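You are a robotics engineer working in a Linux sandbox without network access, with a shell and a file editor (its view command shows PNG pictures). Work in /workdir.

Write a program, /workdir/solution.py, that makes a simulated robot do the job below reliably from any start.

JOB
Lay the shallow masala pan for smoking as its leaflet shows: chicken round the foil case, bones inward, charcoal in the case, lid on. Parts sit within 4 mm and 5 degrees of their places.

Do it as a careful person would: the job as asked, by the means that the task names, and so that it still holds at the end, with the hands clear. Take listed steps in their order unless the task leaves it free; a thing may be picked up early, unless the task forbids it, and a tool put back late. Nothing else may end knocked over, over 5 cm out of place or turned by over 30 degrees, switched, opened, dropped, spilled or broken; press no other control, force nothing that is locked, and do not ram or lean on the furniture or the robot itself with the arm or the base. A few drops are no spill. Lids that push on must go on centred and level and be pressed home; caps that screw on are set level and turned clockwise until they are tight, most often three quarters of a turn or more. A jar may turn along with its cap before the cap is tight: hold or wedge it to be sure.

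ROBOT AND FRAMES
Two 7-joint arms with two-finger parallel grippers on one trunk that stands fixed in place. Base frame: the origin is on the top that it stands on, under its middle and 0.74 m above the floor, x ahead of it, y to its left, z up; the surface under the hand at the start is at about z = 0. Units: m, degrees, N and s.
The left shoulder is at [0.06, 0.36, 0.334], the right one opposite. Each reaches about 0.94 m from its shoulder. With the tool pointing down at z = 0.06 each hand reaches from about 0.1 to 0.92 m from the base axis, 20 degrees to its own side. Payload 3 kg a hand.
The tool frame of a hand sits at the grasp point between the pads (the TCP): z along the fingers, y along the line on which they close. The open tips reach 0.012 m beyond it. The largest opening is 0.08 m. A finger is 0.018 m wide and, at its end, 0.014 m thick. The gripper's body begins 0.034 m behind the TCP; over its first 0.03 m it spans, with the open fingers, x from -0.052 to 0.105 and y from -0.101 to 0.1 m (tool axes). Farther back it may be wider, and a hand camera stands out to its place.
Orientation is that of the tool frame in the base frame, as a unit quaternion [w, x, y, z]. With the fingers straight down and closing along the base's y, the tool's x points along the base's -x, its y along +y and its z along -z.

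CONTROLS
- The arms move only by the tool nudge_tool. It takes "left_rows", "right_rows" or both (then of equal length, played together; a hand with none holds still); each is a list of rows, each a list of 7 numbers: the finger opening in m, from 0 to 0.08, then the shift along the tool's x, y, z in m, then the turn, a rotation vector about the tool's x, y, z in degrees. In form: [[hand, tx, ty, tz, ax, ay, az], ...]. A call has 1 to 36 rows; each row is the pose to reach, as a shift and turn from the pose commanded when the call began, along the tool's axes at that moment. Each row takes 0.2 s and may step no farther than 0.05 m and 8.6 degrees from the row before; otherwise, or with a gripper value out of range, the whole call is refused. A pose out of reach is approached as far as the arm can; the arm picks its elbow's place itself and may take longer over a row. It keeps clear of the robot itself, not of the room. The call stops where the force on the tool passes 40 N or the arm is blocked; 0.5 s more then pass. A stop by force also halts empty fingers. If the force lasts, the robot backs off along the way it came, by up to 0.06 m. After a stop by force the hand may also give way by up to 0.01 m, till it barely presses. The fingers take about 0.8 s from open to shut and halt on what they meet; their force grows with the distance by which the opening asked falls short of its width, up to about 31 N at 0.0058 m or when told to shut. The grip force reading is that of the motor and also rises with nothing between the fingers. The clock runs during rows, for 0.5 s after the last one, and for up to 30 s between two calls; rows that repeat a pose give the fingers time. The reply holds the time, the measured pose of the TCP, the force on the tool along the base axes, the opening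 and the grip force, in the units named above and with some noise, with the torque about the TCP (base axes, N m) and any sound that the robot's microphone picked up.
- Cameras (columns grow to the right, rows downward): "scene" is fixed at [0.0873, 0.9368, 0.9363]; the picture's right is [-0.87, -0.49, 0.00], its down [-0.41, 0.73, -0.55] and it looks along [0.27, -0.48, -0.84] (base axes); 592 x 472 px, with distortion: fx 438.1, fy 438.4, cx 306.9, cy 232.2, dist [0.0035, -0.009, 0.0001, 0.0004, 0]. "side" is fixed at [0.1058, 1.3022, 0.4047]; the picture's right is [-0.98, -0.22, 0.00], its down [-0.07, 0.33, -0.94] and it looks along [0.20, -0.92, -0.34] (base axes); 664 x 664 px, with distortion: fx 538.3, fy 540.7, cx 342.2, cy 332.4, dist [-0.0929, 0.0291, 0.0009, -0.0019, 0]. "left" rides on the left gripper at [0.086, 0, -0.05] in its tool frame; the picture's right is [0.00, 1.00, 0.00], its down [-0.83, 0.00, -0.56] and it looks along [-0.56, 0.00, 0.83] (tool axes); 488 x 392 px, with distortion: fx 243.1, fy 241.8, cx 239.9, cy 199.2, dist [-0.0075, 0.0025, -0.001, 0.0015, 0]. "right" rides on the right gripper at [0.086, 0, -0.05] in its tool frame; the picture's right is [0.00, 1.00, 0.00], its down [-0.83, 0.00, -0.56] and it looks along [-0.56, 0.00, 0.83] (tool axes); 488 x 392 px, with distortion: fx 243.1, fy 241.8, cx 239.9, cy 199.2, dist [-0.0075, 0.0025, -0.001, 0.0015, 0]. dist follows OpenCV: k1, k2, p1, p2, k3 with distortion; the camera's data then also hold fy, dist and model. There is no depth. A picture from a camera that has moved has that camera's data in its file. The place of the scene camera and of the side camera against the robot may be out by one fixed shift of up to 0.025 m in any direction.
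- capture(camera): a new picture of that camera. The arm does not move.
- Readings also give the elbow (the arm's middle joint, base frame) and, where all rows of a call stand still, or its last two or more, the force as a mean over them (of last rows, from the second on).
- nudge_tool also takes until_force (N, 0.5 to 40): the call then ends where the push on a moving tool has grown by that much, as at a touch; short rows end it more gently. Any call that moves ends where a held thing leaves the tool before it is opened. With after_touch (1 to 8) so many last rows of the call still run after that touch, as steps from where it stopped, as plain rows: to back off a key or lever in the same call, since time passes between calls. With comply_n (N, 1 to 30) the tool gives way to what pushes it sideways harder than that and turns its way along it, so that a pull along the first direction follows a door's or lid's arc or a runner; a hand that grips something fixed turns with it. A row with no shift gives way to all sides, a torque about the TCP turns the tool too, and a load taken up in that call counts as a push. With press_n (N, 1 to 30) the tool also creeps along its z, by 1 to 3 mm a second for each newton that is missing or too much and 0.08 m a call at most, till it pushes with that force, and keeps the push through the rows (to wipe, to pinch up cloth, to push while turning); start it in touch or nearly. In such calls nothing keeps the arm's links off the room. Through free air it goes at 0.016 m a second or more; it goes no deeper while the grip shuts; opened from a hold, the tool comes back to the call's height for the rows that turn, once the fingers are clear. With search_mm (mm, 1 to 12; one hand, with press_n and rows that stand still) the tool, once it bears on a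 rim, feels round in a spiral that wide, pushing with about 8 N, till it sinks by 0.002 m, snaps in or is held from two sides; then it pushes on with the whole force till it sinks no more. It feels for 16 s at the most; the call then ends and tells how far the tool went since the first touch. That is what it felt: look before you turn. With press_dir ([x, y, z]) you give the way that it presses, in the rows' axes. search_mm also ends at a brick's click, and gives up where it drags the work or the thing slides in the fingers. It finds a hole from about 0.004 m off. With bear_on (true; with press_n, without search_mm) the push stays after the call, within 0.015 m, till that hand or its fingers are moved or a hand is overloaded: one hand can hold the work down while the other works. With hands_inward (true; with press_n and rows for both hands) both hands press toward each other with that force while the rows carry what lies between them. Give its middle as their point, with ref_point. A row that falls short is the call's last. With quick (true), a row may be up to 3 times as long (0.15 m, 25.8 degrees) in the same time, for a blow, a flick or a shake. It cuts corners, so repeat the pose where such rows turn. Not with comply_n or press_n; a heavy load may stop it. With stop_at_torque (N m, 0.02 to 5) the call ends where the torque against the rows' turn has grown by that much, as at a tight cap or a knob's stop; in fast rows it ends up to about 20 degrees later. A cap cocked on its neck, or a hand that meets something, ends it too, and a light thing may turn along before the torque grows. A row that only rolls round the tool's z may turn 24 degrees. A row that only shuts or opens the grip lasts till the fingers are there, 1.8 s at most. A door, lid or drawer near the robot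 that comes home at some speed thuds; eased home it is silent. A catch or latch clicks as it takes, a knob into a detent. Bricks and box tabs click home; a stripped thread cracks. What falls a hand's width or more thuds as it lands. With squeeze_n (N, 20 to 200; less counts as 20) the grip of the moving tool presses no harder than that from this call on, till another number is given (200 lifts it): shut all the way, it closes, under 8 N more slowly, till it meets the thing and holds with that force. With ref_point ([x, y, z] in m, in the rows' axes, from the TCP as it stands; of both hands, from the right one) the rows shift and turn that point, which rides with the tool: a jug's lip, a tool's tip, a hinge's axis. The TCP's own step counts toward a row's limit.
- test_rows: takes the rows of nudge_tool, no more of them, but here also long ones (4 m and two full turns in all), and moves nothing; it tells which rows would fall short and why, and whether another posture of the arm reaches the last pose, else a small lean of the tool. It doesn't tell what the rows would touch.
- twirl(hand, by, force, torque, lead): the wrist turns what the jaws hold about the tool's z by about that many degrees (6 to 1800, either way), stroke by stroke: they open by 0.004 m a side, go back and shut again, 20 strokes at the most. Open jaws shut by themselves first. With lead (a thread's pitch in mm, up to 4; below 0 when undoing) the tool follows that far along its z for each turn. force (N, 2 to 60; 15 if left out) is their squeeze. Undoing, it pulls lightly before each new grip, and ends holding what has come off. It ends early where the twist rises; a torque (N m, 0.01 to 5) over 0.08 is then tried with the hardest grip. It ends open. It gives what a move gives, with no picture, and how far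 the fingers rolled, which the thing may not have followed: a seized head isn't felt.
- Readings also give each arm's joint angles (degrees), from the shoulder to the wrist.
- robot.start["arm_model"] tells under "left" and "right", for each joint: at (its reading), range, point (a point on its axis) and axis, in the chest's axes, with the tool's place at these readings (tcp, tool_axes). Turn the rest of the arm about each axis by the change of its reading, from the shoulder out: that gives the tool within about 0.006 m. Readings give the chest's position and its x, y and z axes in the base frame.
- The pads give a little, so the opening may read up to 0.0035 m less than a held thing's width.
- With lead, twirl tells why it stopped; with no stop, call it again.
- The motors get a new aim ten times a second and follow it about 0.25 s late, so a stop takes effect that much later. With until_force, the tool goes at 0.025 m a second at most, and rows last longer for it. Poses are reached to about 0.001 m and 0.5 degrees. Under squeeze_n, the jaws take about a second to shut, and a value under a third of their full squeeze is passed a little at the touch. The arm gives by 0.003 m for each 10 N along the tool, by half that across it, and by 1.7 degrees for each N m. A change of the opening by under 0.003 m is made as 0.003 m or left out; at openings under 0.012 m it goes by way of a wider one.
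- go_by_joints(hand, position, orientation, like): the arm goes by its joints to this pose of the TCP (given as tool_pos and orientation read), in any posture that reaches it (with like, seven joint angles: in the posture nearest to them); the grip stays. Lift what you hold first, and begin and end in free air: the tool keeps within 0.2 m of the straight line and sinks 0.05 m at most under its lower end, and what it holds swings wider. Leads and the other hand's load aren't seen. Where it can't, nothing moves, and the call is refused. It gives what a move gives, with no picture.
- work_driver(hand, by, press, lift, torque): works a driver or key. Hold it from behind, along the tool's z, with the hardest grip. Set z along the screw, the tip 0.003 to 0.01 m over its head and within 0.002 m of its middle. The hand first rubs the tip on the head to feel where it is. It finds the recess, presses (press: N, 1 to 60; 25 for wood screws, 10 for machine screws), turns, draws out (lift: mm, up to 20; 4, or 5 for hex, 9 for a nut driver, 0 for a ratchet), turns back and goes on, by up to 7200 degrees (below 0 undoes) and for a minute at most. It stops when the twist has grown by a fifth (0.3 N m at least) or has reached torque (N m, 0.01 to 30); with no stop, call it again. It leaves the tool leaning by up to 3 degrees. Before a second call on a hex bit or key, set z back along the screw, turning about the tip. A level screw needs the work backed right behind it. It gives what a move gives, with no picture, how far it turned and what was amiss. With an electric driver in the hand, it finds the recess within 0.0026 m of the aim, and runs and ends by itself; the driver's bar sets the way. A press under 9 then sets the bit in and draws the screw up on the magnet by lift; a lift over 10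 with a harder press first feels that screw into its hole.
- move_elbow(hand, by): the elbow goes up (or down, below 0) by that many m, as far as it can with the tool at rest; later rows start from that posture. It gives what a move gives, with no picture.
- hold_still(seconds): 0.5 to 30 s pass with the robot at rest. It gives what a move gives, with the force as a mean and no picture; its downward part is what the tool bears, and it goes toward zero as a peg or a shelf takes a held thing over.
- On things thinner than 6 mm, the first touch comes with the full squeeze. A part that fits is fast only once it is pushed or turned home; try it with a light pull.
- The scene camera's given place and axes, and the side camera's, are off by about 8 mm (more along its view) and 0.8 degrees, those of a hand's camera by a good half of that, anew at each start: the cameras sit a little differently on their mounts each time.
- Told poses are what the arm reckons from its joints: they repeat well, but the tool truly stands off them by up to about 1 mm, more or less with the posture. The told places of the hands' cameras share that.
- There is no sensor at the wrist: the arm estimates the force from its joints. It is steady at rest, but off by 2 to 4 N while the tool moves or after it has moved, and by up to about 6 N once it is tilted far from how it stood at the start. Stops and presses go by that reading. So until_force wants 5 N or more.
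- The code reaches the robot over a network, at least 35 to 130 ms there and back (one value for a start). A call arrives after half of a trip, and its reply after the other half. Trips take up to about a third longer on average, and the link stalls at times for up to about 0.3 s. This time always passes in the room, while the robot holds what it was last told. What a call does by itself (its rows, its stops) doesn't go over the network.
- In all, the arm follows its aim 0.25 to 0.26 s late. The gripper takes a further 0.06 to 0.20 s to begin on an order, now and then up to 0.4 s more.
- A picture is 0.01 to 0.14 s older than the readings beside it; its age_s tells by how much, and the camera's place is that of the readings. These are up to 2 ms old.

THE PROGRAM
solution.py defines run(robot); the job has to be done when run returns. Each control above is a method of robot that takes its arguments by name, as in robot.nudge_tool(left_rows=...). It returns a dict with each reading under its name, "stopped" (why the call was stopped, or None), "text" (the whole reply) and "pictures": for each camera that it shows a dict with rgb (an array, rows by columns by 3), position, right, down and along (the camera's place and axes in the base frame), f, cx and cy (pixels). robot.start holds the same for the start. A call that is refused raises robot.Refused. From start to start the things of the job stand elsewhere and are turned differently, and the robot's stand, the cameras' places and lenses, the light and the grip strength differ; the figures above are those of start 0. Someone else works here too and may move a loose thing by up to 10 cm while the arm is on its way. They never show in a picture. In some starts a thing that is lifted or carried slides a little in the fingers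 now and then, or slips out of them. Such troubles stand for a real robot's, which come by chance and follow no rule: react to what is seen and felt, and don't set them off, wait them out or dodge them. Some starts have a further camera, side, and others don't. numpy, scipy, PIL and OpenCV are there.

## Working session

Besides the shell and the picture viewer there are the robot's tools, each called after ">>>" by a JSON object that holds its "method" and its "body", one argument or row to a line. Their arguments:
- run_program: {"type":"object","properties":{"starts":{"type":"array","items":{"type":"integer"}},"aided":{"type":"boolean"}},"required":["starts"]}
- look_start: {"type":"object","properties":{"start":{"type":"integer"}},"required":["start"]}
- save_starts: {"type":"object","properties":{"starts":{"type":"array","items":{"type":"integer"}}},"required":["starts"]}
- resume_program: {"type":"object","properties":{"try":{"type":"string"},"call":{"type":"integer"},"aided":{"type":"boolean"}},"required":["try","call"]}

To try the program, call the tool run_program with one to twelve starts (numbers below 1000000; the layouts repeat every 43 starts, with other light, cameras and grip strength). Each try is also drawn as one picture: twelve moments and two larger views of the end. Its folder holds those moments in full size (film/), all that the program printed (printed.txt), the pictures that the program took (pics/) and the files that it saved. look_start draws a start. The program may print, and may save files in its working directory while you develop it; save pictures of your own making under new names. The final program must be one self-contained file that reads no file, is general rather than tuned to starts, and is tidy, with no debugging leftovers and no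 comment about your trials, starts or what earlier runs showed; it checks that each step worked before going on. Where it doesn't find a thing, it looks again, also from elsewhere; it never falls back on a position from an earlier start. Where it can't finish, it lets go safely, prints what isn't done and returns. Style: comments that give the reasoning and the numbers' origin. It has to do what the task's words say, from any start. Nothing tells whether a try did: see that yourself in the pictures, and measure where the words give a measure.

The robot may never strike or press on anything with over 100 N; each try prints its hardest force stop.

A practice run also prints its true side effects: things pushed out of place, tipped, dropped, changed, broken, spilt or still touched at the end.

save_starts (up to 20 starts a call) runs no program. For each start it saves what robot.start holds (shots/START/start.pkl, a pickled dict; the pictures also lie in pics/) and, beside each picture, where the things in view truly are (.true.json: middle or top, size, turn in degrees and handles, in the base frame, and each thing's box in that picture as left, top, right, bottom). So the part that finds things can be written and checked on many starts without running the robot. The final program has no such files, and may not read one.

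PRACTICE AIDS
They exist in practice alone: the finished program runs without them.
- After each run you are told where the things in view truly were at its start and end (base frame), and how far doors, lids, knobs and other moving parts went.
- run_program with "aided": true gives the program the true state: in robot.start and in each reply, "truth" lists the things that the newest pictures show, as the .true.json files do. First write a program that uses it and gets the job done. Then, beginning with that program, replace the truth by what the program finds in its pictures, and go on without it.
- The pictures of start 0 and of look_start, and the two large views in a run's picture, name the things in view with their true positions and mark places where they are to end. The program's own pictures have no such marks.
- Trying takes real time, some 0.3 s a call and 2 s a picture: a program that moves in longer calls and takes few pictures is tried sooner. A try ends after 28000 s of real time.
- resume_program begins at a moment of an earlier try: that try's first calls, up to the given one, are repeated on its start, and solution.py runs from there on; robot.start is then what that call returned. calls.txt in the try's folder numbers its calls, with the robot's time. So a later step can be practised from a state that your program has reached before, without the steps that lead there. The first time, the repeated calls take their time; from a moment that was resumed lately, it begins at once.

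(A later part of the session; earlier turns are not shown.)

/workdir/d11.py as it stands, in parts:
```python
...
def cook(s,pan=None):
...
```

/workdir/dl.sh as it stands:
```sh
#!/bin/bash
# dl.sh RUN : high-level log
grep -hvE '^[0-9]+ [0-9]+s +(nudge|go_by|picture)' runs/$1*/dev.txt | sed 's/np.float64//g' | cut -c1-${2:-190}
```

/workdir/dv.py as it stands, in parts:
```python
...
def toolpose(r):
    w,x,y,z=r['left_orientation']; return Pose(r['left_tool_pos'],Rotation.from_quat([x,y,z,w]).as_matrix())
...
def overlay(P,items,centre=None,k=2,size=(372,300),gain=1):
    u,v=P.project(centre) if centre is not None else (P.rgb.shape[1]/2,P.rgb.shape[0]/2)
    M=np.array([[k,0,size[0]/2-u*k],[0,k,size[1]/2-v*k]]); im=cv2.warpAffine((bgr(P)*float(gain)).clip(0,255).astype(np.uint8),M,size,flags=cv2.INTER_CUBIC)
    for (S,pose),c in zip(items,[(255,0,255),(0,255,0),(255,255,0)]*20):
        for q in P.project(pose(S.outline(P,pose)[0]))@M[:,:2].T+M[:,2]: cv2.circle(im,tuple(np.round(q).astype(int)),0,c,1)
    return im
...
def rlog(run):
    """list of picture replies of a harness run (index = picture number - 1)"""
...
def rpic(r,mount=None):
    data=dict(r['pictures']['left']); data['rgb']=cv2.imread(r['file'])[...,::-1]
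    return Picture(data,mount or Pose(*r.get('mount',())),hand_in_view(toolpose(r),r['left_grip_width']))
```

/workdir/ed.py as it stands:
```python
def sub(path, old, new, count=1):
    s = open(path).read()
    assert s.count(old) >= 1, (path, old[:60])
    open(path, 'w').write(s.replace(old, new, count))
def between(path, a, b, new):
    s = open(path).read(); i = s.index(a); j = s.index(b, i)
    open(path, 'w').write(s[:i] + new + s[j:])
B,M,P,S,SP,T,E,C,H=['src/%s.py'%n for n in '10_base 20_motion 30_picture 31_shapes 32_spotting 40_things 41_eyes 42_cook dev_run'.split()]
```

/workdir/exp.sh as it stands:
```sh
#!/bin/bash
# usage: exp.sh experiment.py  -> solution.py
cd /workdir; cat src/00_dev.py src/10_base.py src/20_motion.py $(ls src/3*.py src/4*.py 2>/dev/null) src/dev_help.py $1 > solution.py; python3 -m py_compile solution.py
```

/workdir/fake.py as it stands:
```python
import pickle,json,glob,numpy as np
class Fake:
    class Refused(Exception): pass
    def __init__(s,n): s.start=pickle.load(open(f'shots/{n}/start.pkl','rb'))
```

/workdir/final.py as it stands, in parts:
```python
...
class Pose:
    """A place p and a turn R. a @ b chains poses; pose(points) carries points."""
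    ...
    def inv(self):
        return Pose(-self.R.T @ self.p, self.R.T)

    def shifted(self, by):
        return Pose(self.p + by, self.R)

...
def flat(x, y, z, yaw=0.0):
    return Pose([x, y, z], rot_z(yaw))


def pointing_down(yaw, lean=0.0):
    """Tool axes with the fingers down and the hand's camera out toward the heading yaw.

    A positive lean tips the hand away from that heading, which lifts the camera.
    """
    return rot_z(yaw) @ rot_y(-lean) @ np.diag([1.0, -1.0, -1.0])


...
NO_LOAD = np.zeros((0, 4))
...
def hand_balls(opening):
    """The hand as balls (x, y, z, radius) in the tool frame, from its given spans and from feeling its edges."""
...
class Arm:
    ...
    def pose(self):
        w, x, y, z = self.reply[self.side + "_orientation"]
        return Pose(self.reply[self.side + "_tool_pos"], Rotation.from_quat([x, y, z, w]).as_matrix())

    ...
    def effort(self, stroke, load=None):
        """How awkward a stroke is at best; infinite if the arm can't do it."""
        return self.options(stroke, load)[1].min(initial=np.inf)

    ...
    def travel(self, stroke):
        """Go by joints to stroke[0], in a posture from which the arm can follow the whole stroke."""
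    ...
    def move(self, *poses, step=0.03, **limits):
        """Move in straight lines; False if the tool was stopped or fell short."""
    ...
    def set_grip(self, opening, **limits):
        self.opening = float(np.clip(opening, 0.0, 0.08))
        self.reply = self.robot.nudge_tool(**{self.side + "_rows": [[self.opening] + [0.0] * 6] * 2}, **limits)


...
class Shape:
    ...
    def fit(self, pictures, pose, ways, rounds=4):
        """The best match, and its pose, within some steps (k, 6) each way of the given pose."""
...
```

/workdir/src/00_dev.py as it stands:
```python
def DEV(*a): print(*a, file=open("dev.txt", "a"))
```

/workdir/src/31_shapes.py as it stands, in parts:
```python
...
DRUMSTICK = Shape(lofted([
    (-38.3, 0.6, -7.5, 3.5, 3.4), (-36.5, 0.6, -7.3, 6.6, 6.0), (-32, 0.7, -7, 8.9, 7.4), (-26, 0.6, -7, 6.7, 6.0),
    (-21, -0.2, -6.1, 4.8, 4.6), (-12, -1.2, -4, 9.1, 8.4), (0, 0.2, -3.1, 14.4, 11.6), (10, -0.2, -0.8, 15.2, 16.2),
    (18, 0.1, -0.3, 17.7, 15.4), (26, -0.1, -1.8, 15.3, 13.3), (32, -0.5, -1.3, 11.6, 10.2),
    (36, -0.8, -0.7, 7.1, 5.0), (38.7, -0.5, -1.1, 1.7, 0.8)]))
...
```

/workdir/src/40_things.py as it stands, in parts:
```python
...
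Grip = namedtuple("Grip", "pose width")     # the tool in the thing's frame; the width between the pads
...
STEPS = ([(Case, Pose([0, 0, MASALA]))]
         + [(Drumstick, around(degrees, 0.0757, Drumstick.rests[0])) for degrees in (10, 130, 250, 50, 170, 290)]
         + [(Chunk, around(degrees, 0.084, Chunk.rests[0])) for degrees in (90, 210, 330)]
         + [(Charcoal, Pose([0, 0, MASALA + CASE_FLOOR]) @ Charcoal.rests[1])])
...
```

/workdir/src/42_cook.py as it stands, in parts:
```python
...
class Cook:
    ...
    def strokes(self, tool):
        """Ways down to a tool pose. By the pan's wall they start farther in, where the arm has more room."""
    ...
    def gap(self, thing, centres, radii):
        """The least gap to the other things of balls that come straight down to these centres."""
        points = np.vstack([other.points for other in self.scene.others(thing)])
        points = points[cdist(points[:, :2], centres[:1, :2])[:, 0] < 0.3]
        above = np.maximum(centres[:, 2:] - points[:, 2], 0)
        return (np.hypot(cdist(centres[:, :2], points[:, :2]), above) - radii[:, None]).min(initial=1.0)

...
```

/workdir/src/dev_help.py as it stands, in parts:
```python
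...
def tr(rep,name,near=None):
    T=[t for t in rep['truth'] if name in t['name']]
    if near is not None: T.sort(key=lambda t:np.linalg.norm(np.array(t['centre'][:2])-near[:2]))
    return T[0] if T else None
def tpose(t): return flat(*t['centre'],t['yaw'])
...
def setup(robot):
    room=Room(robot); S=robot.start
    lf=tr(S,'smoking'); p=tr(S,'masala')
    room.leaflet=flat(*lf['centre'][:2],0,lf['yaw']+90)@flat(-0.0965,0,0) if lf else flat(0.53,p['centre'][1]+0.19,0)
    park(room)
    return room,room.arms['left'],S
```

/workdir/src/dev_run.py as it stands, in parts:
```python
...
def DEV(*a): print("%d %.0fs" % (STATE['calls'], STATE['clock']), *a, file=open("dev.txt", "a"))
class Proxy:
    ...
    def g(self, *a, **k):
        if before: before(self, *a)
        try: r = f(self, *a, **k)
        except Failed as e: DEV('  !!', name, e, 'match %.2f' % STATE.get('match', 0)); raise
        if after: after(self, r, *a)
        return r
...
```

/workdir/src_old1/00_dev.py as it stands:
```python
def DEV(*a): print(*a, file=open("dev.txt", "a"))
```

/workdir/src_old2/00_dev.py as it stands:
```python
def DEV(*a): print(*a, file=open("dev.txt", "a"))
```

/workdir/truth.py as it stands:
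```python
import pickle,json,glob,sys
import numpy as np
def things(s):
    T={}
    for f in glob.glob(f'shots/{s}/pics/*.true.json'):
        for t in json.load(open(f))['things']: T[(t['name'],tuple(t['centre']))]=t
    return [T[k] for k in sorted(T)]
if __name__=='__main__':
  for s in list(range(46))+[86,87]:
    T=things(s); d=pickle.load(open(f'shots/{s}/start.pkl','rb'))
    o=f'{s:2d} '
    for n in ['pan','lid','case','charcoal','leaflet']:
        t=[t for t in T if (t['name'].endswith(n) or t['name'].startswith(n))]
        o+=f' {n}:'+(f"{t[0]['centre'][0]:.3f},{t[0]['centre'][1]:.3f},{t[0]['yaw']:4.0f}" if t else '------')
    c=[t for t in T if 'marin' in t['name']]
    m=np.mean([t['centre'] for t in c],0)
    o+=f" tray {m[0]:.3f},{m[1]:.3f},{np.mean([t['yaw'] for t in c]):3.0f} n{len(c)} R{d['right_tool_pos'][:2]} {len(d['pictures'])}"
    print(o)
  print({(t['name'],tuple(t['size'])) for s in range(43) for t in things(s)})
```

```bash
cd /workdir && cat > k7.py <<'EOF'
from dv import *
import re
def held(run,kind='drum'):
    L=rlog(run); out=[]
    for i,r in enumerate(L):
        if r and r['tag']=='' and 0.02<r['left_grip_width']<0.04:
            tool=toolpose(r); t=tr(r,kind,tool.p)
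            if t and np.linalg.norm(np.array(t['centre'])-tool.p)<0.02: out.append((r,tool,t))
    return out
if __name__=='__main__':
    ims=[]
    for run in ('043_start53','043_start51'):
        for r,tool,t in held(run)[-6:][:4]:
            P=rpic(r); ims.append(overlay(P,[(DRUMSTICK,tpose(t))],tool.p,k=1.2,size=(300,340)))
    cv2.imwrite('v/a.png',np.vstack([np.hstack(ims[:4]),np.hstack(ims[4:])]))
EOF
python3 k7.py
```

```text
(no output)
```

View /workdir/v/a.png

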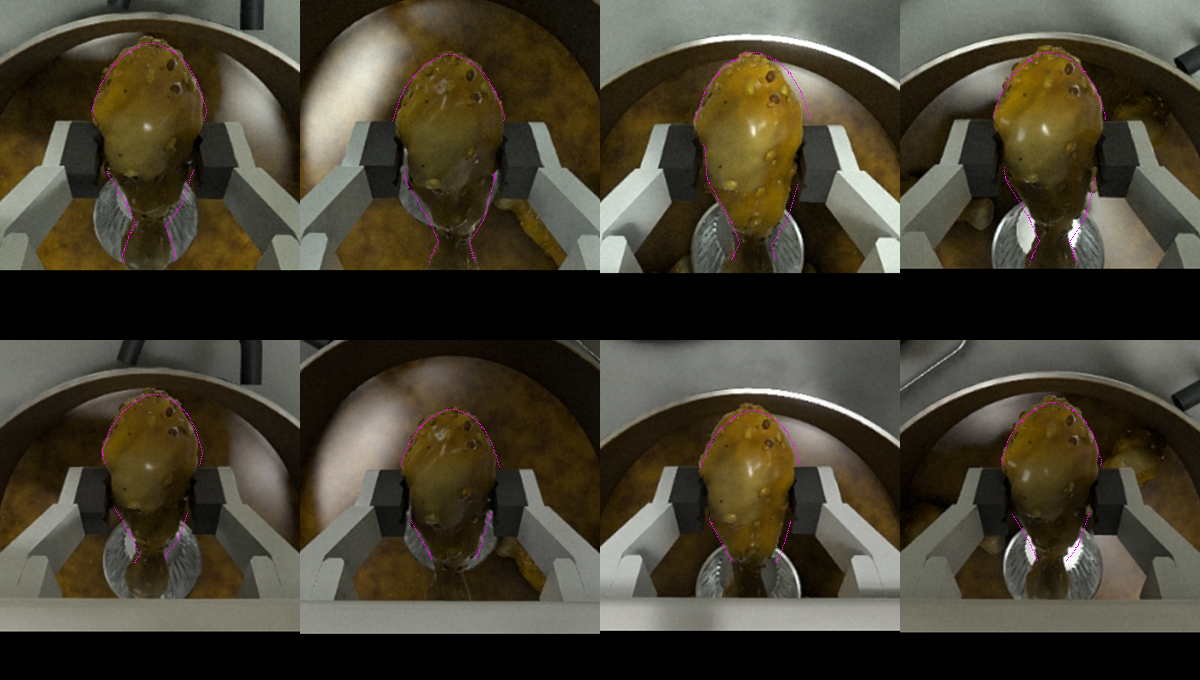

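```bash
cd /workdir && cat > k8.py <<'EOF'
from k7 import *
E=[]
for run in ['043_start%d'%s for s in range(48,54)]:
    o=[]
    for r,tool,t in held(run):
        P=rpic(r); lean=np.degrees(np.arcsin(tool.R[2,0])); g=Pose([0.002 if lean>39 else 0,0,0.0018],pointing_down(0,round(lean)))
        exp=tool@g.inv(); x,y,z=exp.R.T
        piv=exp([0.016,0,0]); w=np.radians(8)*z
        ways=np.array([[*0.004*x,0,0,0],[*0.003*y,0,0,0],[*np.cross(w,exp.p-piv),*w]])
        m,f=DRUMSTICK.fit([P],exp,ways); e=err(exp,f); te=err(exp,tpose(t))
        o.append('%.1f y%.1f/%.0f l%.1f/%.1f'%(m,e[3],te[3],e[1],te[1])); E.append(np.r_[e-te,te])
    print(run[-2:],' | '.join(o))
E=np.array(E); print(E.mean(0).round(1),E.std(0).round(1))
EOF
python3 k8.py
```

```text
48 0.8 y0.8/0 l0.7/0.2 | 0.5 y0.3/-1 l1.2/0.4 | 0.6 y-4.9/0 l-1.4/0.4 | 0.8 y4.0/3 l-0.2/-1.6 | 0.6 y8.9/5 l-1.4/-1.3 | 0.6 y0.5/-0 l0.4/-0.9
49 0.7 y0.8/1 l0.2/-0.1 | 0.7 y1.9/-1 l0.5/-0.3 | 0.7 y-1.3/-0 l-0.4/0.7 | 0.7 y0.3/0 l0.2/0.0 | 0.8 y-0.7/-0 l0.0/-0.1 | 0.8 y-0.2/1 l1.1/-0.1
50 0.8 y0.8/1 l0.8/-0.5 | 0.7 y0.9/1 l-0.0/-0.1 | 0.7 y1.1/1 l0.4/-0.1 | 0.7 y1.9/2 l0.6/0.1 | 0.8 y0.8/1 l-0.2/-0.1 | 0.8 y0.7/0 l0.9/-0.8
51 0.7 y0.7/-0 l0.5/-0.6 | 0.6 y3.3/0 l0.7/0.1 | 0.7 y-0.0/-0 l1.2/-0.2 | 0.8 y0.1/-0 l0.1/-0.3 | 0.7 y1.1/-0 l1.2/-0.1 | 0.6 y9.6/5 l-0.1/-1.6
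52 0.7 y0.6/-1 l0.6/-0.5 | 0.6 y-3.6/0 l2.2/-0.6 | 0.6 y-4.7/0 l-0.4/0.3 | 0.7 y-3.3/-0 l1.5/-0.1 | 0.6 y0.7/-1 l1.2/0.5 | 0.5 y4.4/0 l0.9/-0.3
53 0.8 y0.9/1 l0.9/-0.0 | 0.5 y6.7/2 l0.0/-0.3 | 0.6 y-1.5/1 l-0.4/-1.2 | 0.8 y2.0/2 l0.2/-0.5 | 0.8 y4.2/5 l-1.3/-1.6 | 0.7 y2.7/3 l0.1/-1.1
[ 2.1  0.7  0.3  0.3 -0.7 -0.3 -0.3  0.9] [1.3 0.8 0.8 2.2 1.  0.6 0.8 1.6]
```

```bash
cd /workdir && cat > x5.py <<'EOF'
def work(robot):
    room,L,S=setup(robot)
    D=[t for t in S['truth'] if 'drumstick' in t['name']]
    D.sort(key=lambda t:t['centre'][0]); t=D[0]; home=tpose(t)
    def rel(near):
        r=robot.capture(camera='left'); t=tr(r,'drumstick',near); return tpose(t),t
    trials=[(x,lean,yaw,dy) for lean,xs in ((42,(-2,2)),(35,(-4,-1))) for x in xs for yaw in (0,-4) for dy in (-1.5,1.5)]
    for i,(x,lean,yaw,dy) in enumerate(trials):
        g=Pose([x/1000,dy/1000,0.0018],pointing_down(yaw,lean)); tool=tpose(t)@g
        try:
            L.set_grip(0.044); L.travel([tool.shifted([0,0,0.1]),tool]); L.move(tool.shifted([0,0,0.008]))
            L.aim=L.pose; L.move(tool,step=0.004,until_force=9); miss=tpose(t).inv()(L.pose.p)*1000-g.p*1000
            L.set_grip(0,squeeze_n=20); w0=L.width
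            L.move(*[tool.shifted([0,0.03*(j%3==1),0.03+0.07*(j%2)]) for j in range(1,11)])
            p,t=rel(L.pose.p); e=(L.pose@Pose([0,0,0],pointing_down(0,lean)).inv()); d=e.inv()(p.p)*1000
            hold=L.pose.inv()@p; back=home@hold.inv(); w1=L.width
            L.move(back.shifted([0,0,0.008])); L.aim=L.pose; L.move(back,step=0.004,until_force=7); L.set_grip(L.width+0.008); L.move(back.shifted([0,0,0.1]),step=0.02)
            q,t=rel(back.p); f=home.inv()(q.p)*1000
            DEV(x,lean,yaw,dy,'miss',miss.round(1),'w%.1f>%.1f'%(w0*1000,w1*1000),'inhand yaw %.0f x%.1f y%.1f'%((p.yaw-e.yaw+180)%360-180,d[0]+x,d[1]),'laid %.0f %.1f %.1f'%(q.yaw-home.yaw,f[0],f[1]))
        except Failed as e: DEV(x,lean,yaw,dy,'failed',e)
EOF
./exp.sh x5.py
```

```text
(no output)
```

>>> {"method": "run_program", "body": {
  "starts": [53,49,48],
  "aided": true
}}

```text
start 53: the program ran to its end; ended at 313 s after 216 calls; force stops 0; side effects: none; picture: runs/044_start53/film.png
truly, at the start (base frame, m): shallow masala pan middle [0.326, 0.458, 0.038], turned -2.0 degrees; marinated drumstick middle [0.24, 0.836, 0.019], turned -5.0 degrees; marinated drumstick middle [0.239, 0.768, 0.019], turned -5.0 degrees; marinated thigh chunk middle [0.237, 0.7, 0.02], turned -5.0 degrees; marinated drumstick middle [0.338, 0.834, 0.019], turned -1.0 degrees; marinated drumstick middle [0.337, 0.766, 0.019], turned -1.0 degrees; marinated thigh chunk middle [0.335, 0.698, 0.02], turned -1.0 degrees; marinated drumstick middle [0.436, 0.833, 0.019], turned 3.0 degrees; marinated drumstick middle [0.435, 0.765, 0.019], turned 3.0 degrees; marinated thigh chunk middle [0.433, 0.696, 0.02], turned 3.0 degrees; pleated foil case middle [0.591,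 0.299, 0.015], turned 165.0 degrees; charcoal chunk middle [0.54, 0.135, 0.012], turned 133.0 degrees; domed pan lid middle [0.251, 0.156, 0.029], turned -82.0 degrees; green tikka cube middle [0.446, -0.055, 0.026], turned -83.0 degrees; green tikka cube middle [0.446, -0.125, 0.026], turned -97.0 degrees; orange tikka cube middle [0.379, -0.055, 0.026], turned -97.0 degrees
truly, at the end (base frame, m): shallow masala pan middle [0.326, 0.458, 0.038], turned -2.0 degrees; marinated drumstick middle [0.24, 0.836, 0.019], turned -5.0 degrees; marinated drumstick middle [0.239, 0.769, 0.019], turned -5.0 degrees; marinated thigh chunk middle [0.237, 0.7, 0.02], turned -5.0 degrees; marinated drumstick middle [0.338, 0.834, 0.019], turned -1.0 degrees; marinated drumstick middle [0.337, 0.766, 0.019], turned -1.0 degrees; marinated thigh chunk middle [0.335, 0.698, 0.02], turned -1.0 degrees; marinated drumstick middle [0.436, 0.833, 0.019], turned 3.0 degrees; marinated drumstick middle [0.435, 0.765, 0.019], turned 3.0 degrees; marinated thigh chunk middle [0.433, 0.696, 0.02], turned 3.0 degrees; pleated foil case middle [0.591, 0.299, 0.015], turned 165.0 degrees; charcoal chunk middle [0.54, 0.135, 0.012], turned 133.0 degrees; domed pan lid middle [0.251, 0.156, 0.029], turned -82.0 degrees; steel chicken tray middle [0.335, 0.765, 0.006], turned -91.0 degrees; smoking leaflet middle [0.628, 0.599, 0.133], turned -92.0 degrees; three-armed handle middle [0.337, -0.66, 0.016], turned -90.0 degrees

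start 49: the program ran to its end; ended at 308 s after 214 calls; force stops 0; side effects: none; picture: runs/044_start49/film.png
truly, at the start (base frame, m): shallow masala pan middle [0.312, 0.502, 0.038], turned 5.0 degrees; marinated drumstick middle [0.243, 0.866, 0.019], turned 1.0 degrees; marinated drumstick middle [0.249, 0.798, 0.019], turned 1.0 degrees; marinated thigh chunk middle [0.254, 0.73, 0.02], turned 1.0 degrees; marinated drumstick middle [0.341, 0.874, 0.019], turned 5.0 degrees; marinated drumstick middle [0.346, 0.806, 0.019], turned 5.0 degrees; marinated thigh chunk middle [0.351, 0.738, 0.02], turned 5.0 degrees; marinated drumstick middle [0.439, 0.882, 0.019], turned 9.0 degrees; marinated drumstick middle [0.444, 0.815, 0.019], turned 9.0 degrees; marinated thigh chunk middle [0.449, 0.747, 0.02], turned 9.0 degrees; pleated foil case middle [0.676, 0.266, 0.015], turned 11.0 degrees; charcoal chunk middle [0.499, 0.149, 0.012], turned 53.0 degrees; domed pan lid middle [0.263, 0.184, 0.029], turned 92.0 degrees; green tikka cube middle [0.446, -0.005, 0.026], turned -83.0 degrees; green tikka cube middle [0.446, -0.075, 0.026], turned -97.0 degrees; green tikka cube middle [0.446, -0.145, 0.026], turned -90.0 degrees
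truly, at the end (base frame, m): shallow masala pan middle [0.312, 0.502, 0.038], turned 5.0 degrees; marinated drumstick middle [0.244, 0.867, 0.019], turned 1.0 degrees; marinated drumstick middle [0.249, 0.799, 0.019], turned 1.0 degrees; marinated thigh chunk middle [0.253, 0.731, 0.02], turned 1.0 degrees; marinated drumstick middle [0.341, 0.875, 0.019], turned 5.0 degrees; marinated drumstick middle [0.346, 0.807, 0.019], turned 5.0 degrees; marinated thigh chunk middle [0.351, 0.739, 0.02], turned 5.0 degrees; marinated drumstick middle [0.439, 0.883, 0.019], turned 9.0 degrees; marinated drumstick middle [0.444, 0.815, 0.019], turned 9.0 degrees; marinated thigh chunk middle [0.449, 0.747, 0.02], turned 9.0 degrees; pleated foil case middle [0.676, 0.266, 0.015], turned 11.0 degrees; charcoal chunk middle [0.499, 0.149, 0.012], turned 53.0 degrees; domed pan lid middle [0.263, 0.184, 0.029], turned 92.0 degrees; steel chicken tray middle [0.345, 0.805, 0.006], turned -85.0 degrees; smoking leaflet middle [0.624, 0.713, 0.133], turned -91.0 degrees; chilli cup middle [0.245, -0.79, 0.021], turned -90.0 degrees
truly, parts that move: light switch rocker turns from -7 (shut) to 7 (open) degrees: 7 at the start, 7 to 7 on the way, 7 at the end

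start 48: the program ran to its end; ended at 303 s after 217 calls; force stops 0; side effects: none; picture: runs/044_start48/film.png
truly, at the start (base frame, m): shallow masala pan middle [0.324, 0.451, 0.038], turned 3.0 degrees; marinated drumstick middle [0.231, 0.828, 0.019], turned -12.0 degrees; marinated drumstick middle [0.221, 0.761, 0.019], turned -12.0 degrees; marinated thigh chunk middle [0.21, 0.693, 0.02], turned -12.0 degrees; marinated drumstick middle [0.328, 0.814, 0.019], turned -8.0 degrees; marinated drumstick middle [0.318, 0.746, 0.019], turned -8.0 degrees; marinated thigh chunk middle [0.307, 0.679, 0.02], turned -8.0 degrees; marinated drumstick middle [0.425, 0.799, 0.019], turned -4.0 degrees; marinated drumstick middle [0.415, 0.732, 0.019], turned -4.0 degrees; marinated thigh chunk middle [0.404, 0.665, 0.02], turned -4.0 degrees; pleated foil case middle [0.596, 0.245, 0.015], turned 0.0 degrees; charcoal chunk middle [0.56, 0.363, 0.012], turned 146.0 degrees; domed pan lid middle [0.317, 0.155, 0.029], turned -90.0 degrees; green tikka cube middle [0.446, -0.055, 0.026], turned -83.0 degrees; green tikka cube middle [0.446, -0.125, 0.026], turned -97.0 degrees; orange tikka cube middle [0.379, -0.055, 0.026], turned -97.0 degrees
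truly, at the end (base frame, m): shallow masala pan middle [0.324, 0.451, 0.038], turned 3.0 degrees; marinated drumstick middle [0.231, 0.828, 0.019], turned -12.0 degrees; marinated drumstick middle [0.221, 0.762, 0.019], turned -12.0 degrees; marinated thigh chunk middle [0.21, 0.693, 0.02], turned -12.0 degrees; marinated drumstick middle [0.328, 0.814, 0.019], turned -8.0 degrees; marinated drumstick middle [0.318, 0.746, 0.019], turned -8.0 degrees; marinated thigh chunk middle [0.307, 0.679, 0.02], turned -8.0 degrees; marinated drumstick middle [0.425, 0.799, 0.019], turned -4.0 degrees; marinated drumstick middle [0.415, 0.732, 0.019], turned -4.0 degrees; marinated thigh chunk middle [0.404, 0.665, 0.02], turned -4.0 degrees; pleated foil case middle [0.596, 0.245, 0.015], turned 0.0 degrees; charcoal chunk middle [0.56, 0.363, 0.012], turned 146.0 degrees; domed pan lid middle [0.317, 0.155, 0.029], turned -90.0 degrees; steel chicken tray middle [0.316, 0.745, 0.006], turned -98.0 degrees; smoking leaflet middle [0.634, 0.648, 0.133], turned -91.0 degrees; three-armed handle middle [0.337, -0.66, 0.016], turned -90.0 degrees
```

```bash
cd /workdir && for d in runs/044_*; do echo $d; sed 's/inhand //; s/  */ /g' $d/dev.txt; done
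```

```text
runs/044_start48
-2 42 0 -1.5 miss [-0.2 0.2 0.7] w29.3>29.3 yaw -1 x-0.2 y0.2 laid 0 1.0 0.2
-2 42 0 1.5 miss [-0.1 -0.3 -0.5] w29.3>29.3 yaw 0 x-0.5 y-0.2 laid 0 -1.0 -0.2
-2 42 -4 -1.5 miss [-0.2 0. -0.5] w29.1>29.1 yaw 1 x0.2 y-1.0 laid 0 -1.0 -0.2
-2 42 -4 1.5 miss [ 0. -0.3 0.3] w29.1>29.1 yaw 4 x0.1 y-0.9 laid 0 0.0 0.0
2 42 0 -1.5 miss [ 0.4 -0.7 -0.3] w30.7>30.7 yaw -2 x-0.6 y0.7 laid 1 0.0 0.0
2 42 0 1.5 miss [0.1 1. 0.4] w30.7>30.2 yaw 4 x0.3 y-1.4 laid 0 0.0 0.0
2 42 -4 -1.5 miss [-0.1 -0. 0.4] w30.2>30.2 yaw 1 x0.4 y-0.5 laid 0 0.0 0.0
2 42 -4 1.5 miss [ 0.2 -0.2 0.3] w30.5>29.1 yaw 3 x3.0 y-1.4 laid 0 1.0 0.2
-4 35 0 -1.5 miss [-0.5 0.1 0.4] w28.3>28.3 yaw -1 x-0.1 y0.1 laid -1 0.0 0.0
-4 35 0 1.5 miss [ 0.1 -0.2 0.1] w28.1>28.1 yaw 1 x0.1 y-0.6 laid 0 -0.2 1.0
-4 35 -4 -1.5 miss [ 0.4 -0.1 -0.5] w28.3>28.3 yaw 2 x-0.1 y-0.6 laid 0 -1.2 0.8
-4 35 -4 1.5 miss [0.1 0.4 0.5] w28.1>28.1 yaw 4 x0.6 y-1.5 laid 0 0.8 1.2
-1 35 0 -1.5 miss [ 0.1 -0.4 -0.4] w29.4>28.3 yaw 1 x1.8 y-1.1 laid 0 0.0 0.0
-1 35 0 1.5 miss [ 0.1 -0.2 0.4] w29.3>29.3 yaw 1 x-0.8 y-1.2 laid 0 0.0 0.0
-1 35 -4 -1.5 miss [-0.7 -0.1 -0.3] w29.0>26.9 yaw 2 x6.9 y-0.7 laid 0 -0.2 1.0
-1 35 -4 1.5 miss [ 0.2 -0. 0.2] w29.3>29.3 yaw 4 x0.4 y-1.5 laid 0 -0.2 1.0
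runs/044_start49
-2 42 0 -1.5 miss [ 0.6 -0.3 -0. ] w29.3>29.3 yaw -1 x-1.0 y0.4 laid 0 1.0 1.0
-2 42 0 1.5 miss [ 0.2 -0.1 -0.1] w29.3>29.3 yaw 2 x-1.2 y0.3 laid 0 0.0 0.0
-2 42 -4 -1.5 miss [-0. 0.1 -0.4] w28.9>28.9 yaw 2 x-0.7 y-0.1 laid 1 1.0 -0.0
-2 42 -4 1.5 miss [ 0.2 -0.6 -0.4] w29.1>29.1 yaw 4 x-0.8 y-0.8 laid 0 0.0 0.0
2 42 0 -1.5 miss [-0. -0. 0.5] w30.2>30.2 yaw -1 x0.7 y0.2 laid 0 -1.0 1.0
2 42 0 1.5 miss [ 0.4 0.1 -1.3] w30.0>30.0 yaw 2 x-0.4 y-0.7 laid 0 0.0 1.0
2 42 -4 -1.5 miss [0.3 0.9 0.6] w30.4>30.4 yaw 3 x-0.1 y-0.2 laid 0 0.0 0.0
2 42 -4 1.5 miss [ 0.6 -0.1 -0. ] w30.4>30.4 yaw 5 x-0.4 y-1.4 laid 0 0.0 0.0
-4 35 0 -1.5 miss [-0.3 0.1 -0.4] w27.9>27.9 yaw -1 x0.7 y0.1 laid 1 0.0 1.0
-4 35 0 1.5 miss [0.2 0. 0.5] w28.1>28.1 yaw 1 x-0.6 y0.1 laid 0 0.0 0.0
-4 35 -4 -1.5 miss [ 0.3 -0.7 0.2] w28.1>28.1 yaw 2 x-0.1 y-0.4 laid 0 0.0 1.0
-4 35 -4 1.5 miss [ 0. -0. -0.1] w27.9>27.9 yaw 4 x-0.1 y-0.2 laid 0 0.0 0.0
-1 35 0 -1.5 miss [-0.6 -0.3 -1.2] w28.5>28.5 yaw -1 x0.7 y0.8 laid 1 0.0 1.0
-1 35 0 1.5 miss [-0.4 0.2 0.3] w28.9>28.9 yaw 2 x0.1 y0.1 laid 0 -0.0 -1.0
-1 35 -4 -1.5 miss [-0.1 -0.2 0.3] w29.3>29.3 yaw 2 x-0.8 y-0.1 laid 0 1.0 -0.0
-1 35 -4 1.5 miss [ 0.2 0.2 -0.4] w29.1>29.1 yaw 5 x-0.7 y-1.0 laid 0 1.0 1.0
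runs/044_start53
-2 42 0 -1.5 miss [ 0.3 -0.6 1.3] w29.9>29.9 yaw -3 x-1.1 y-0.4 laid 0 0.9 1.1
-2 42 0 1.5 miss [ 0.3 -0.5 0.1] w29.8>29.8 yaw 1 x-1.1 y-1.5 laid -1 0.9 1.1
-2 42 -4 -1.5 miss [ 0.4 -0.1 -0.2] w29.6>29.6 yaw 1 x-0.9 y-0.9 laid 1 1.0 0.1
-2 42 -4 1.5 miss [ 0.3 -0.6 -0.3] w29.6>29.6 yaw 4 x-1.0 y-1.9 laid 0 1.0 0.1
2 42 0 -1.5 miss [0.5 0.2 0.3] w31.5>31.3 yaw -2 x-1.4 y0.0 laid 0 -0.1 1.0
2 42 0 1.5 miss [ 0. -0.7 0.7] w30.9>30.9 yaw 0 x-1.0 y-0.8 laid 0 0.0 0.0
2 42 -4 -1.5 miss [0. 0.4 0.2] w30.9>30.9 yaw 1 x-0.7 y-1.3 laid 0 0.0 0.0
2 42 -4 1.5 miss [ 0.2 0.5 -0.1] w30.6>30.6 yaw 4 x0.8 y-2.3 laid 0 0.0 0.0
-4 35 0 -1.5 miss [-1. 0.3 0.3] w28.2>28.2 yaw -1 x1.2 y-0.8 laid 0 -1.0 -0.1
-4 35 0 1.5 miss [-0.1 -0.3 -0.4] w28.2>28.2 yaw 0 x0.4 y-1.2 laid 0 -0.1 1.0
-4 35 -4 -1.5 miss [ 0.5 -0.1 0.9] w28.7>28.7 yaw 1 x-1.0 y-0.8 laid 0 0.0 0.0
-4 35 -4 1.5 miss [-0.1 -0.2 -0.2] w28.2>28.2 yaw 4 x0.3 y-1.1 laid 0 0.1 -1.0
-1 35 0 -1.5 miss [-0.3 0.7 -0. ] w29.4>29.1 yaw 0 x1.1 y-0.7 laid 0 0.0 0.0
-1 35 0 1.5 miss [ 0.4 -0.7 -0.4] w29.8>29.6 yaw 2 x-0.8 y-1.4 laid 0 0.0 0.0
-1 35 -4 -1.5 miss [-0.4 0.7 0.1] w29.4>29.4 yaw 1 x0.2 y-1.4 laid 0 -0.1 1.0
-1 35 -4 1.5 miss [0.3 0.3 1.1] w29.6>29.6 yaw 4 x-0.3 y-1.9 laid 0 -0.1 1.0
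```

```bash
cd /workdir && python3 - <<'EOF'
from ed import *
between(T, "        # Upright, the gripper's body would meet", "class Chunk", '''        # Upright, the gripper's body would meet the pan's rim, so the hand leans toward the pan's
        # middle and clears the rim by 5 mm. The pads lie on the one straight stretch of the meat and
        # reach below its widest line, 2 mm short of the floor; elsewhere the wet taper squeezes out.
        return [Grip(Pose([x, 0, 0.0018], pointing_down(0, lean)), 0.029) for x, lean in ((-0.003, 42), (-0.004, 35))]


''')
EOF
cat > k9.py <<'EOF'
from d11 import *
def state(s,n,off):
    c=cook(s); S=c.scene; S.case.pose=S.pan.pose@STEPS[0][1]
    for th,(K,p) in list(zip(S.chicken,STEPS[1:10]))[:n]: th.pose=S.pan.pose@p
    t=S.chicken[n-1]; t.pose=t.pose@flat(off[0]/1000,off[1]/1000,0,off[2]); return c,t
if __name__=='__main__':
  for s,n,off in ((10,2,(0,0,0)),(10,2,(-0.3,-2.5,3.8)),(8,6,(0,0,0)),(8,6,(1.4,-1.2,5.2)),(5,5,(0,0,0)),(5,5,(1,-2.4,4.9))):
    c,t=state(s,n,off); o=[]
    for x,lean in ((-0.003,42),(-0.004,35),(-0.005,30),(-0.006,25)):
        tool=t.pose@Pose([x,0,0.0018],pointing_down(0,lean)); b=hand_balls(0.037); f=b[:,2]>-0.03
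        o.append('%d: fing %.1f body %.1f eff %s'%(lean,1000*c.gap(t,tool(b[f,:3]),b[f,3]),1000*c.gap(t,tool(b[~f,:3]),b[~f,3]),[int(min(999,c.arm.effort(st,NO_LOAD))) for st in c.strokes(tool)]))
    print(s,n,off,' | '.join(o))
EOF
python3 k9.py; ./dl.sh 043_start49 170 | awk '$1>386 && $1<=530' | grep -v -E "see (dr|chu|foil)" | cut -c1-150
```

```text
10 2 (0, 0, 0) 42: fing 22.1 body 5.4 eff [87, 72] | 35: fing 23.7 body 5.1 eff [122, 114] | 30: fing 24.6 body 3.8 eff [141, 131] | 25: fing 25.6 body 2.1 eff [125, 113]
10 2 (-0.3, -2.5, 3.8) 42: fing 18.4 body 1.0 eff [44, 28] | 35: fing 20.1 body -0.9 eff [84, 61] | 30: fing 21.1 body -2.1 eff [108, 91] | 25: fing 22.2 body -3.6 eff [141, 125]
8 6 (0, 0, 0) 42: fing 5.3 body 5.2 eff [134, 117] | 35: fing 5.6 body 5.1 eff [117, 121] | 30: fing 5.4 body 3.7 eff [124, 139] | 25: fing 5.1 body 2.1 eff [119, 149]
8 6 (1.4, -1.2, 5.2) 42: fing 4.5 body -0.4 eff [112, 102] | 35: fing 4.8 body -2.1 eff [97, 151] | 30: fing 4.9 body -3.6 eff [93, 139] | 25: fing 4.6 body -5.2 eff [89, 130]
5 5 (0, 0, 0) 42: fing 5.3 body 5.4 eff [13, 10] | 35: fing 5.6 body 5.1 eff [33, 20] | 30: fing 5.4 body 3.7 eff [69, 58] | 25: fing 5.1 body 2.1 eff [107, 93]
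5 5 (1, -2.4, 4.9) 42: fing 3.6 body -0.8 eff [12, 9] | 35: fing 3.8 body -2.8 eff [24, 15] | 30: fing 3.9 body -3.3 eff [63, 54] | 25: fing 3.3 body -5.6 eff [99, 87]
398 548s   check pan True 1.99 [0.1 0.1 0. ] [0.312  0.5022 0.    ] yaw 4.5 tilt 0 ERR -0.0 0.2 yaw -0.5 (true z 0.0380 tilt 0)
398 548s LAY charcoal
403 556s   check tray True 1.43 [ 0.3 -0.1  0. ] [0.3452 0.8043 0.    ] yaw 4.8 tilt 0 ERR 0.2 -0.7 yaw 89.8 (true z 0.0060 tilt 0)
403 556s  TAKE charcoal [0.498 0.15  0.012] yaw 144 lean 54 width 0.026 cost 2
411 565s   see charcoal [1.94] [0.4983 0.1507 0.0121] yaw 53.4 tilt 92 ERR -0.7 1.7 yaw 0.4 (true z 0.0120 tilt 92)
413 567s   see charcoal [1.87] [0.4986 0.1507 0.0121] yaw 53.0 tilt 92 ERR -0.4 1.7 yaw 0.0 (true z 0.0120 tilt 92)
433 594s   see charcoal [1.59, 1.7] [0.34   0.8669 0.0209] yaw 96.6 tilt 7 ERR -1.0 -0.1 yaw 1.6 (true z 0.0210 tilt 7)
433 594s  STAGED charcoal seen [ 2.8 -0.1  0. ] [5.3 4.4 1.6]
433 594s  TAKE charcoal [0.34  0.867 0.021] yaw -173 lean -0 width 0.026 cost 3
439 599s   see charcoal [1.77, 1.92] [0.3408 0.867  0.0209] yaw 94.8 tilt 7 ERR -0.2 -0.0 yaw -0.2 (true z 0.0210 tilt 7)
441 600s   see charcoal [1.73, 1.82] [0.3405 0.867  0.0209] yaw 95.7 tilt 7 ERR -0.5 -0.0 yaw 0.7 (true z 0.0210 tilt 7)
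445 606s  SET charcoal [0.    0.    0.028] 0
449 612s    REFUSED go_by_joints it found no way there; nothing moved
451 614s    REFUSED go_by_joints it found no way there; nothing moved
453 615s    REFUSED go_by_joints it found no way there; nothing moved
462 625s   check pan True 1.27 [-1.   0.4  0. ] [0.3113 0.5025 0.    ] yaw 4.5 tilt 0 ERR -0.7 0.5 yaw -0.5 (true z 0.0380 tilt 0)
482 655s   see charcoal [0.94, 0.91] [0.3078 0.5011 0.0279] yaw 3.9 tilt 0 ERR -0.2 0.1 yaw -2.1 (true z 0.0280 tilt 7)
482 655s  LAID charcoal seen [-3.5 -1.1  0. ] [ 0.   0.  -0.6] TRUE [-4.1 -0.6  0.1] yaw 1 tilt 7
482 655s  TAKE charcoal [0.308 0.501 0.028] yaw 94 lean 0 width 0.026 cost 158
486 660s    REFUSED go_by_joints it found no way there; nothing moved
489 663s    REFUSED go_by_joints it found no way there; nothing moved
491 665s    REFUSED go_by_joints it found no way there; nothing moved
494 667s    test left hand would fall short: row 1, 2, 3, 4 (row 1: the arm would meet the robot's body; short by 0.028 m and 0.0 degrees; another pos
502 676s   see charcoal [0.95, 0.81] [0.3084 0.5013 0.0279] yaw 5.4 tilt 0 ERR 0.4 0.3 yaw -0.6 (true z 0.0280 tilt 7)
504 678s   see charcoal [0.73, 0.67] [0.3089 0.5018 0.0279] yaw 8.3 tilt 0 ERR 0.9 0.8 yaw 2.3 (true z 0.0280 tilt 7)
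508 684s  SET charcoal [0.    0.    0.028] 0
511 685s   check pan True 1.31 [-0.  -0.7  0. ] [0.3113 0.5021 0.    ] yaw 4.5 tilt 0 ERR -0.7 0.1 yaw -0.5 (true z 0.0380 tilt 0)
530 714s   see charcoal [0.97, 0.92] [0.3105 0.5011 0.0279] yaw 4.5 tilt 0 ERR -0.5 0.1 yaw -1.5 (true z 0.0280 tilt 7)
530 714s  LAID charcoal seen [-0.8 -0.9  0. ] [ 0.  0. -0.] TRUE [-1.1 -0.9  0.1] yaw 1 tilt 7
530 714s INSPECT
```

```bash
cd /workdir && cat > k10.py <<'EOF'
from d11 import *
for s in (5,6,7,8,10,18,17,29,33):
    c=cook(s); p=c.scene.pan.pose; o=[]
    for yaw in (0,180,90,270):
        o.append('%d:'%yaw+'/'.join('%d'%min(999,c.arm.effort(c.strokes(p@Pose([0,0,0.051],pointing_down(yaw,lean)))[0],NO_LOAD)) for lean in (-15,0,10,15,20)))
    print(s,p.p[:2].round(2),'  '.join(o))
EOF
python3 k10.py; python3 -c "
import cv2; im=cv2.imread('/workdir/runs/043_start50/film.png'); print(im.shape); h,w=im.shape[:2]; cv2.imwrite('/workdir/v/a.png',im[int(h*0.55):])"
```

```text
5 [0.32 0.45] 0:50/175/241/95/65  180:95/175/88/50/14  90:126/175/149/141/137  270:141/999/141/126/109
6 [0.31 0.5 ] 0:34/141/132/41/88  180:41/141/72/34/13  90:94/141/136/125/111  270:125/143/113/94/64
7 [0.33 0.45] 0:43/156/189/102/67  180:102/156/82/43/13  90:121/156/144/141/135  270:141/999/127/121/102
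8 [0.33 0.46] 0:31/146/153/46/74  180:46/146/70/31/13  90:102/146/141/136/127  270:136/164/120/102/79
10 [0.33 0.46] 0:43/168/155/80/83  180:80/168/83/43/13  90:105/168/139/127/117  270:127/169/125/105/82
18 [0.35 0.45] 0:14/118/130/19/59  180:127/118/43/14/11  90:83/118/154/145/140  270:145/127/91/83/59
17 [0.32 0.42] 0:79/173/180/81/90  180:81/999/119/79/39  90:165/173/154/147/146  270:147/173/999/165/147
29 [0.33 0.06] 0:8/16/11/12/34  180:12/16/7/8/6  90:18/16/15/7/11  270:13/16/15/18/25
33 [0.32 0.54] 0:16/91/106/75/61  180:75/91/23/13/11  90:25/91/117/107/85  270:107/91/43/25/12
(1000, 1280, 3)
```

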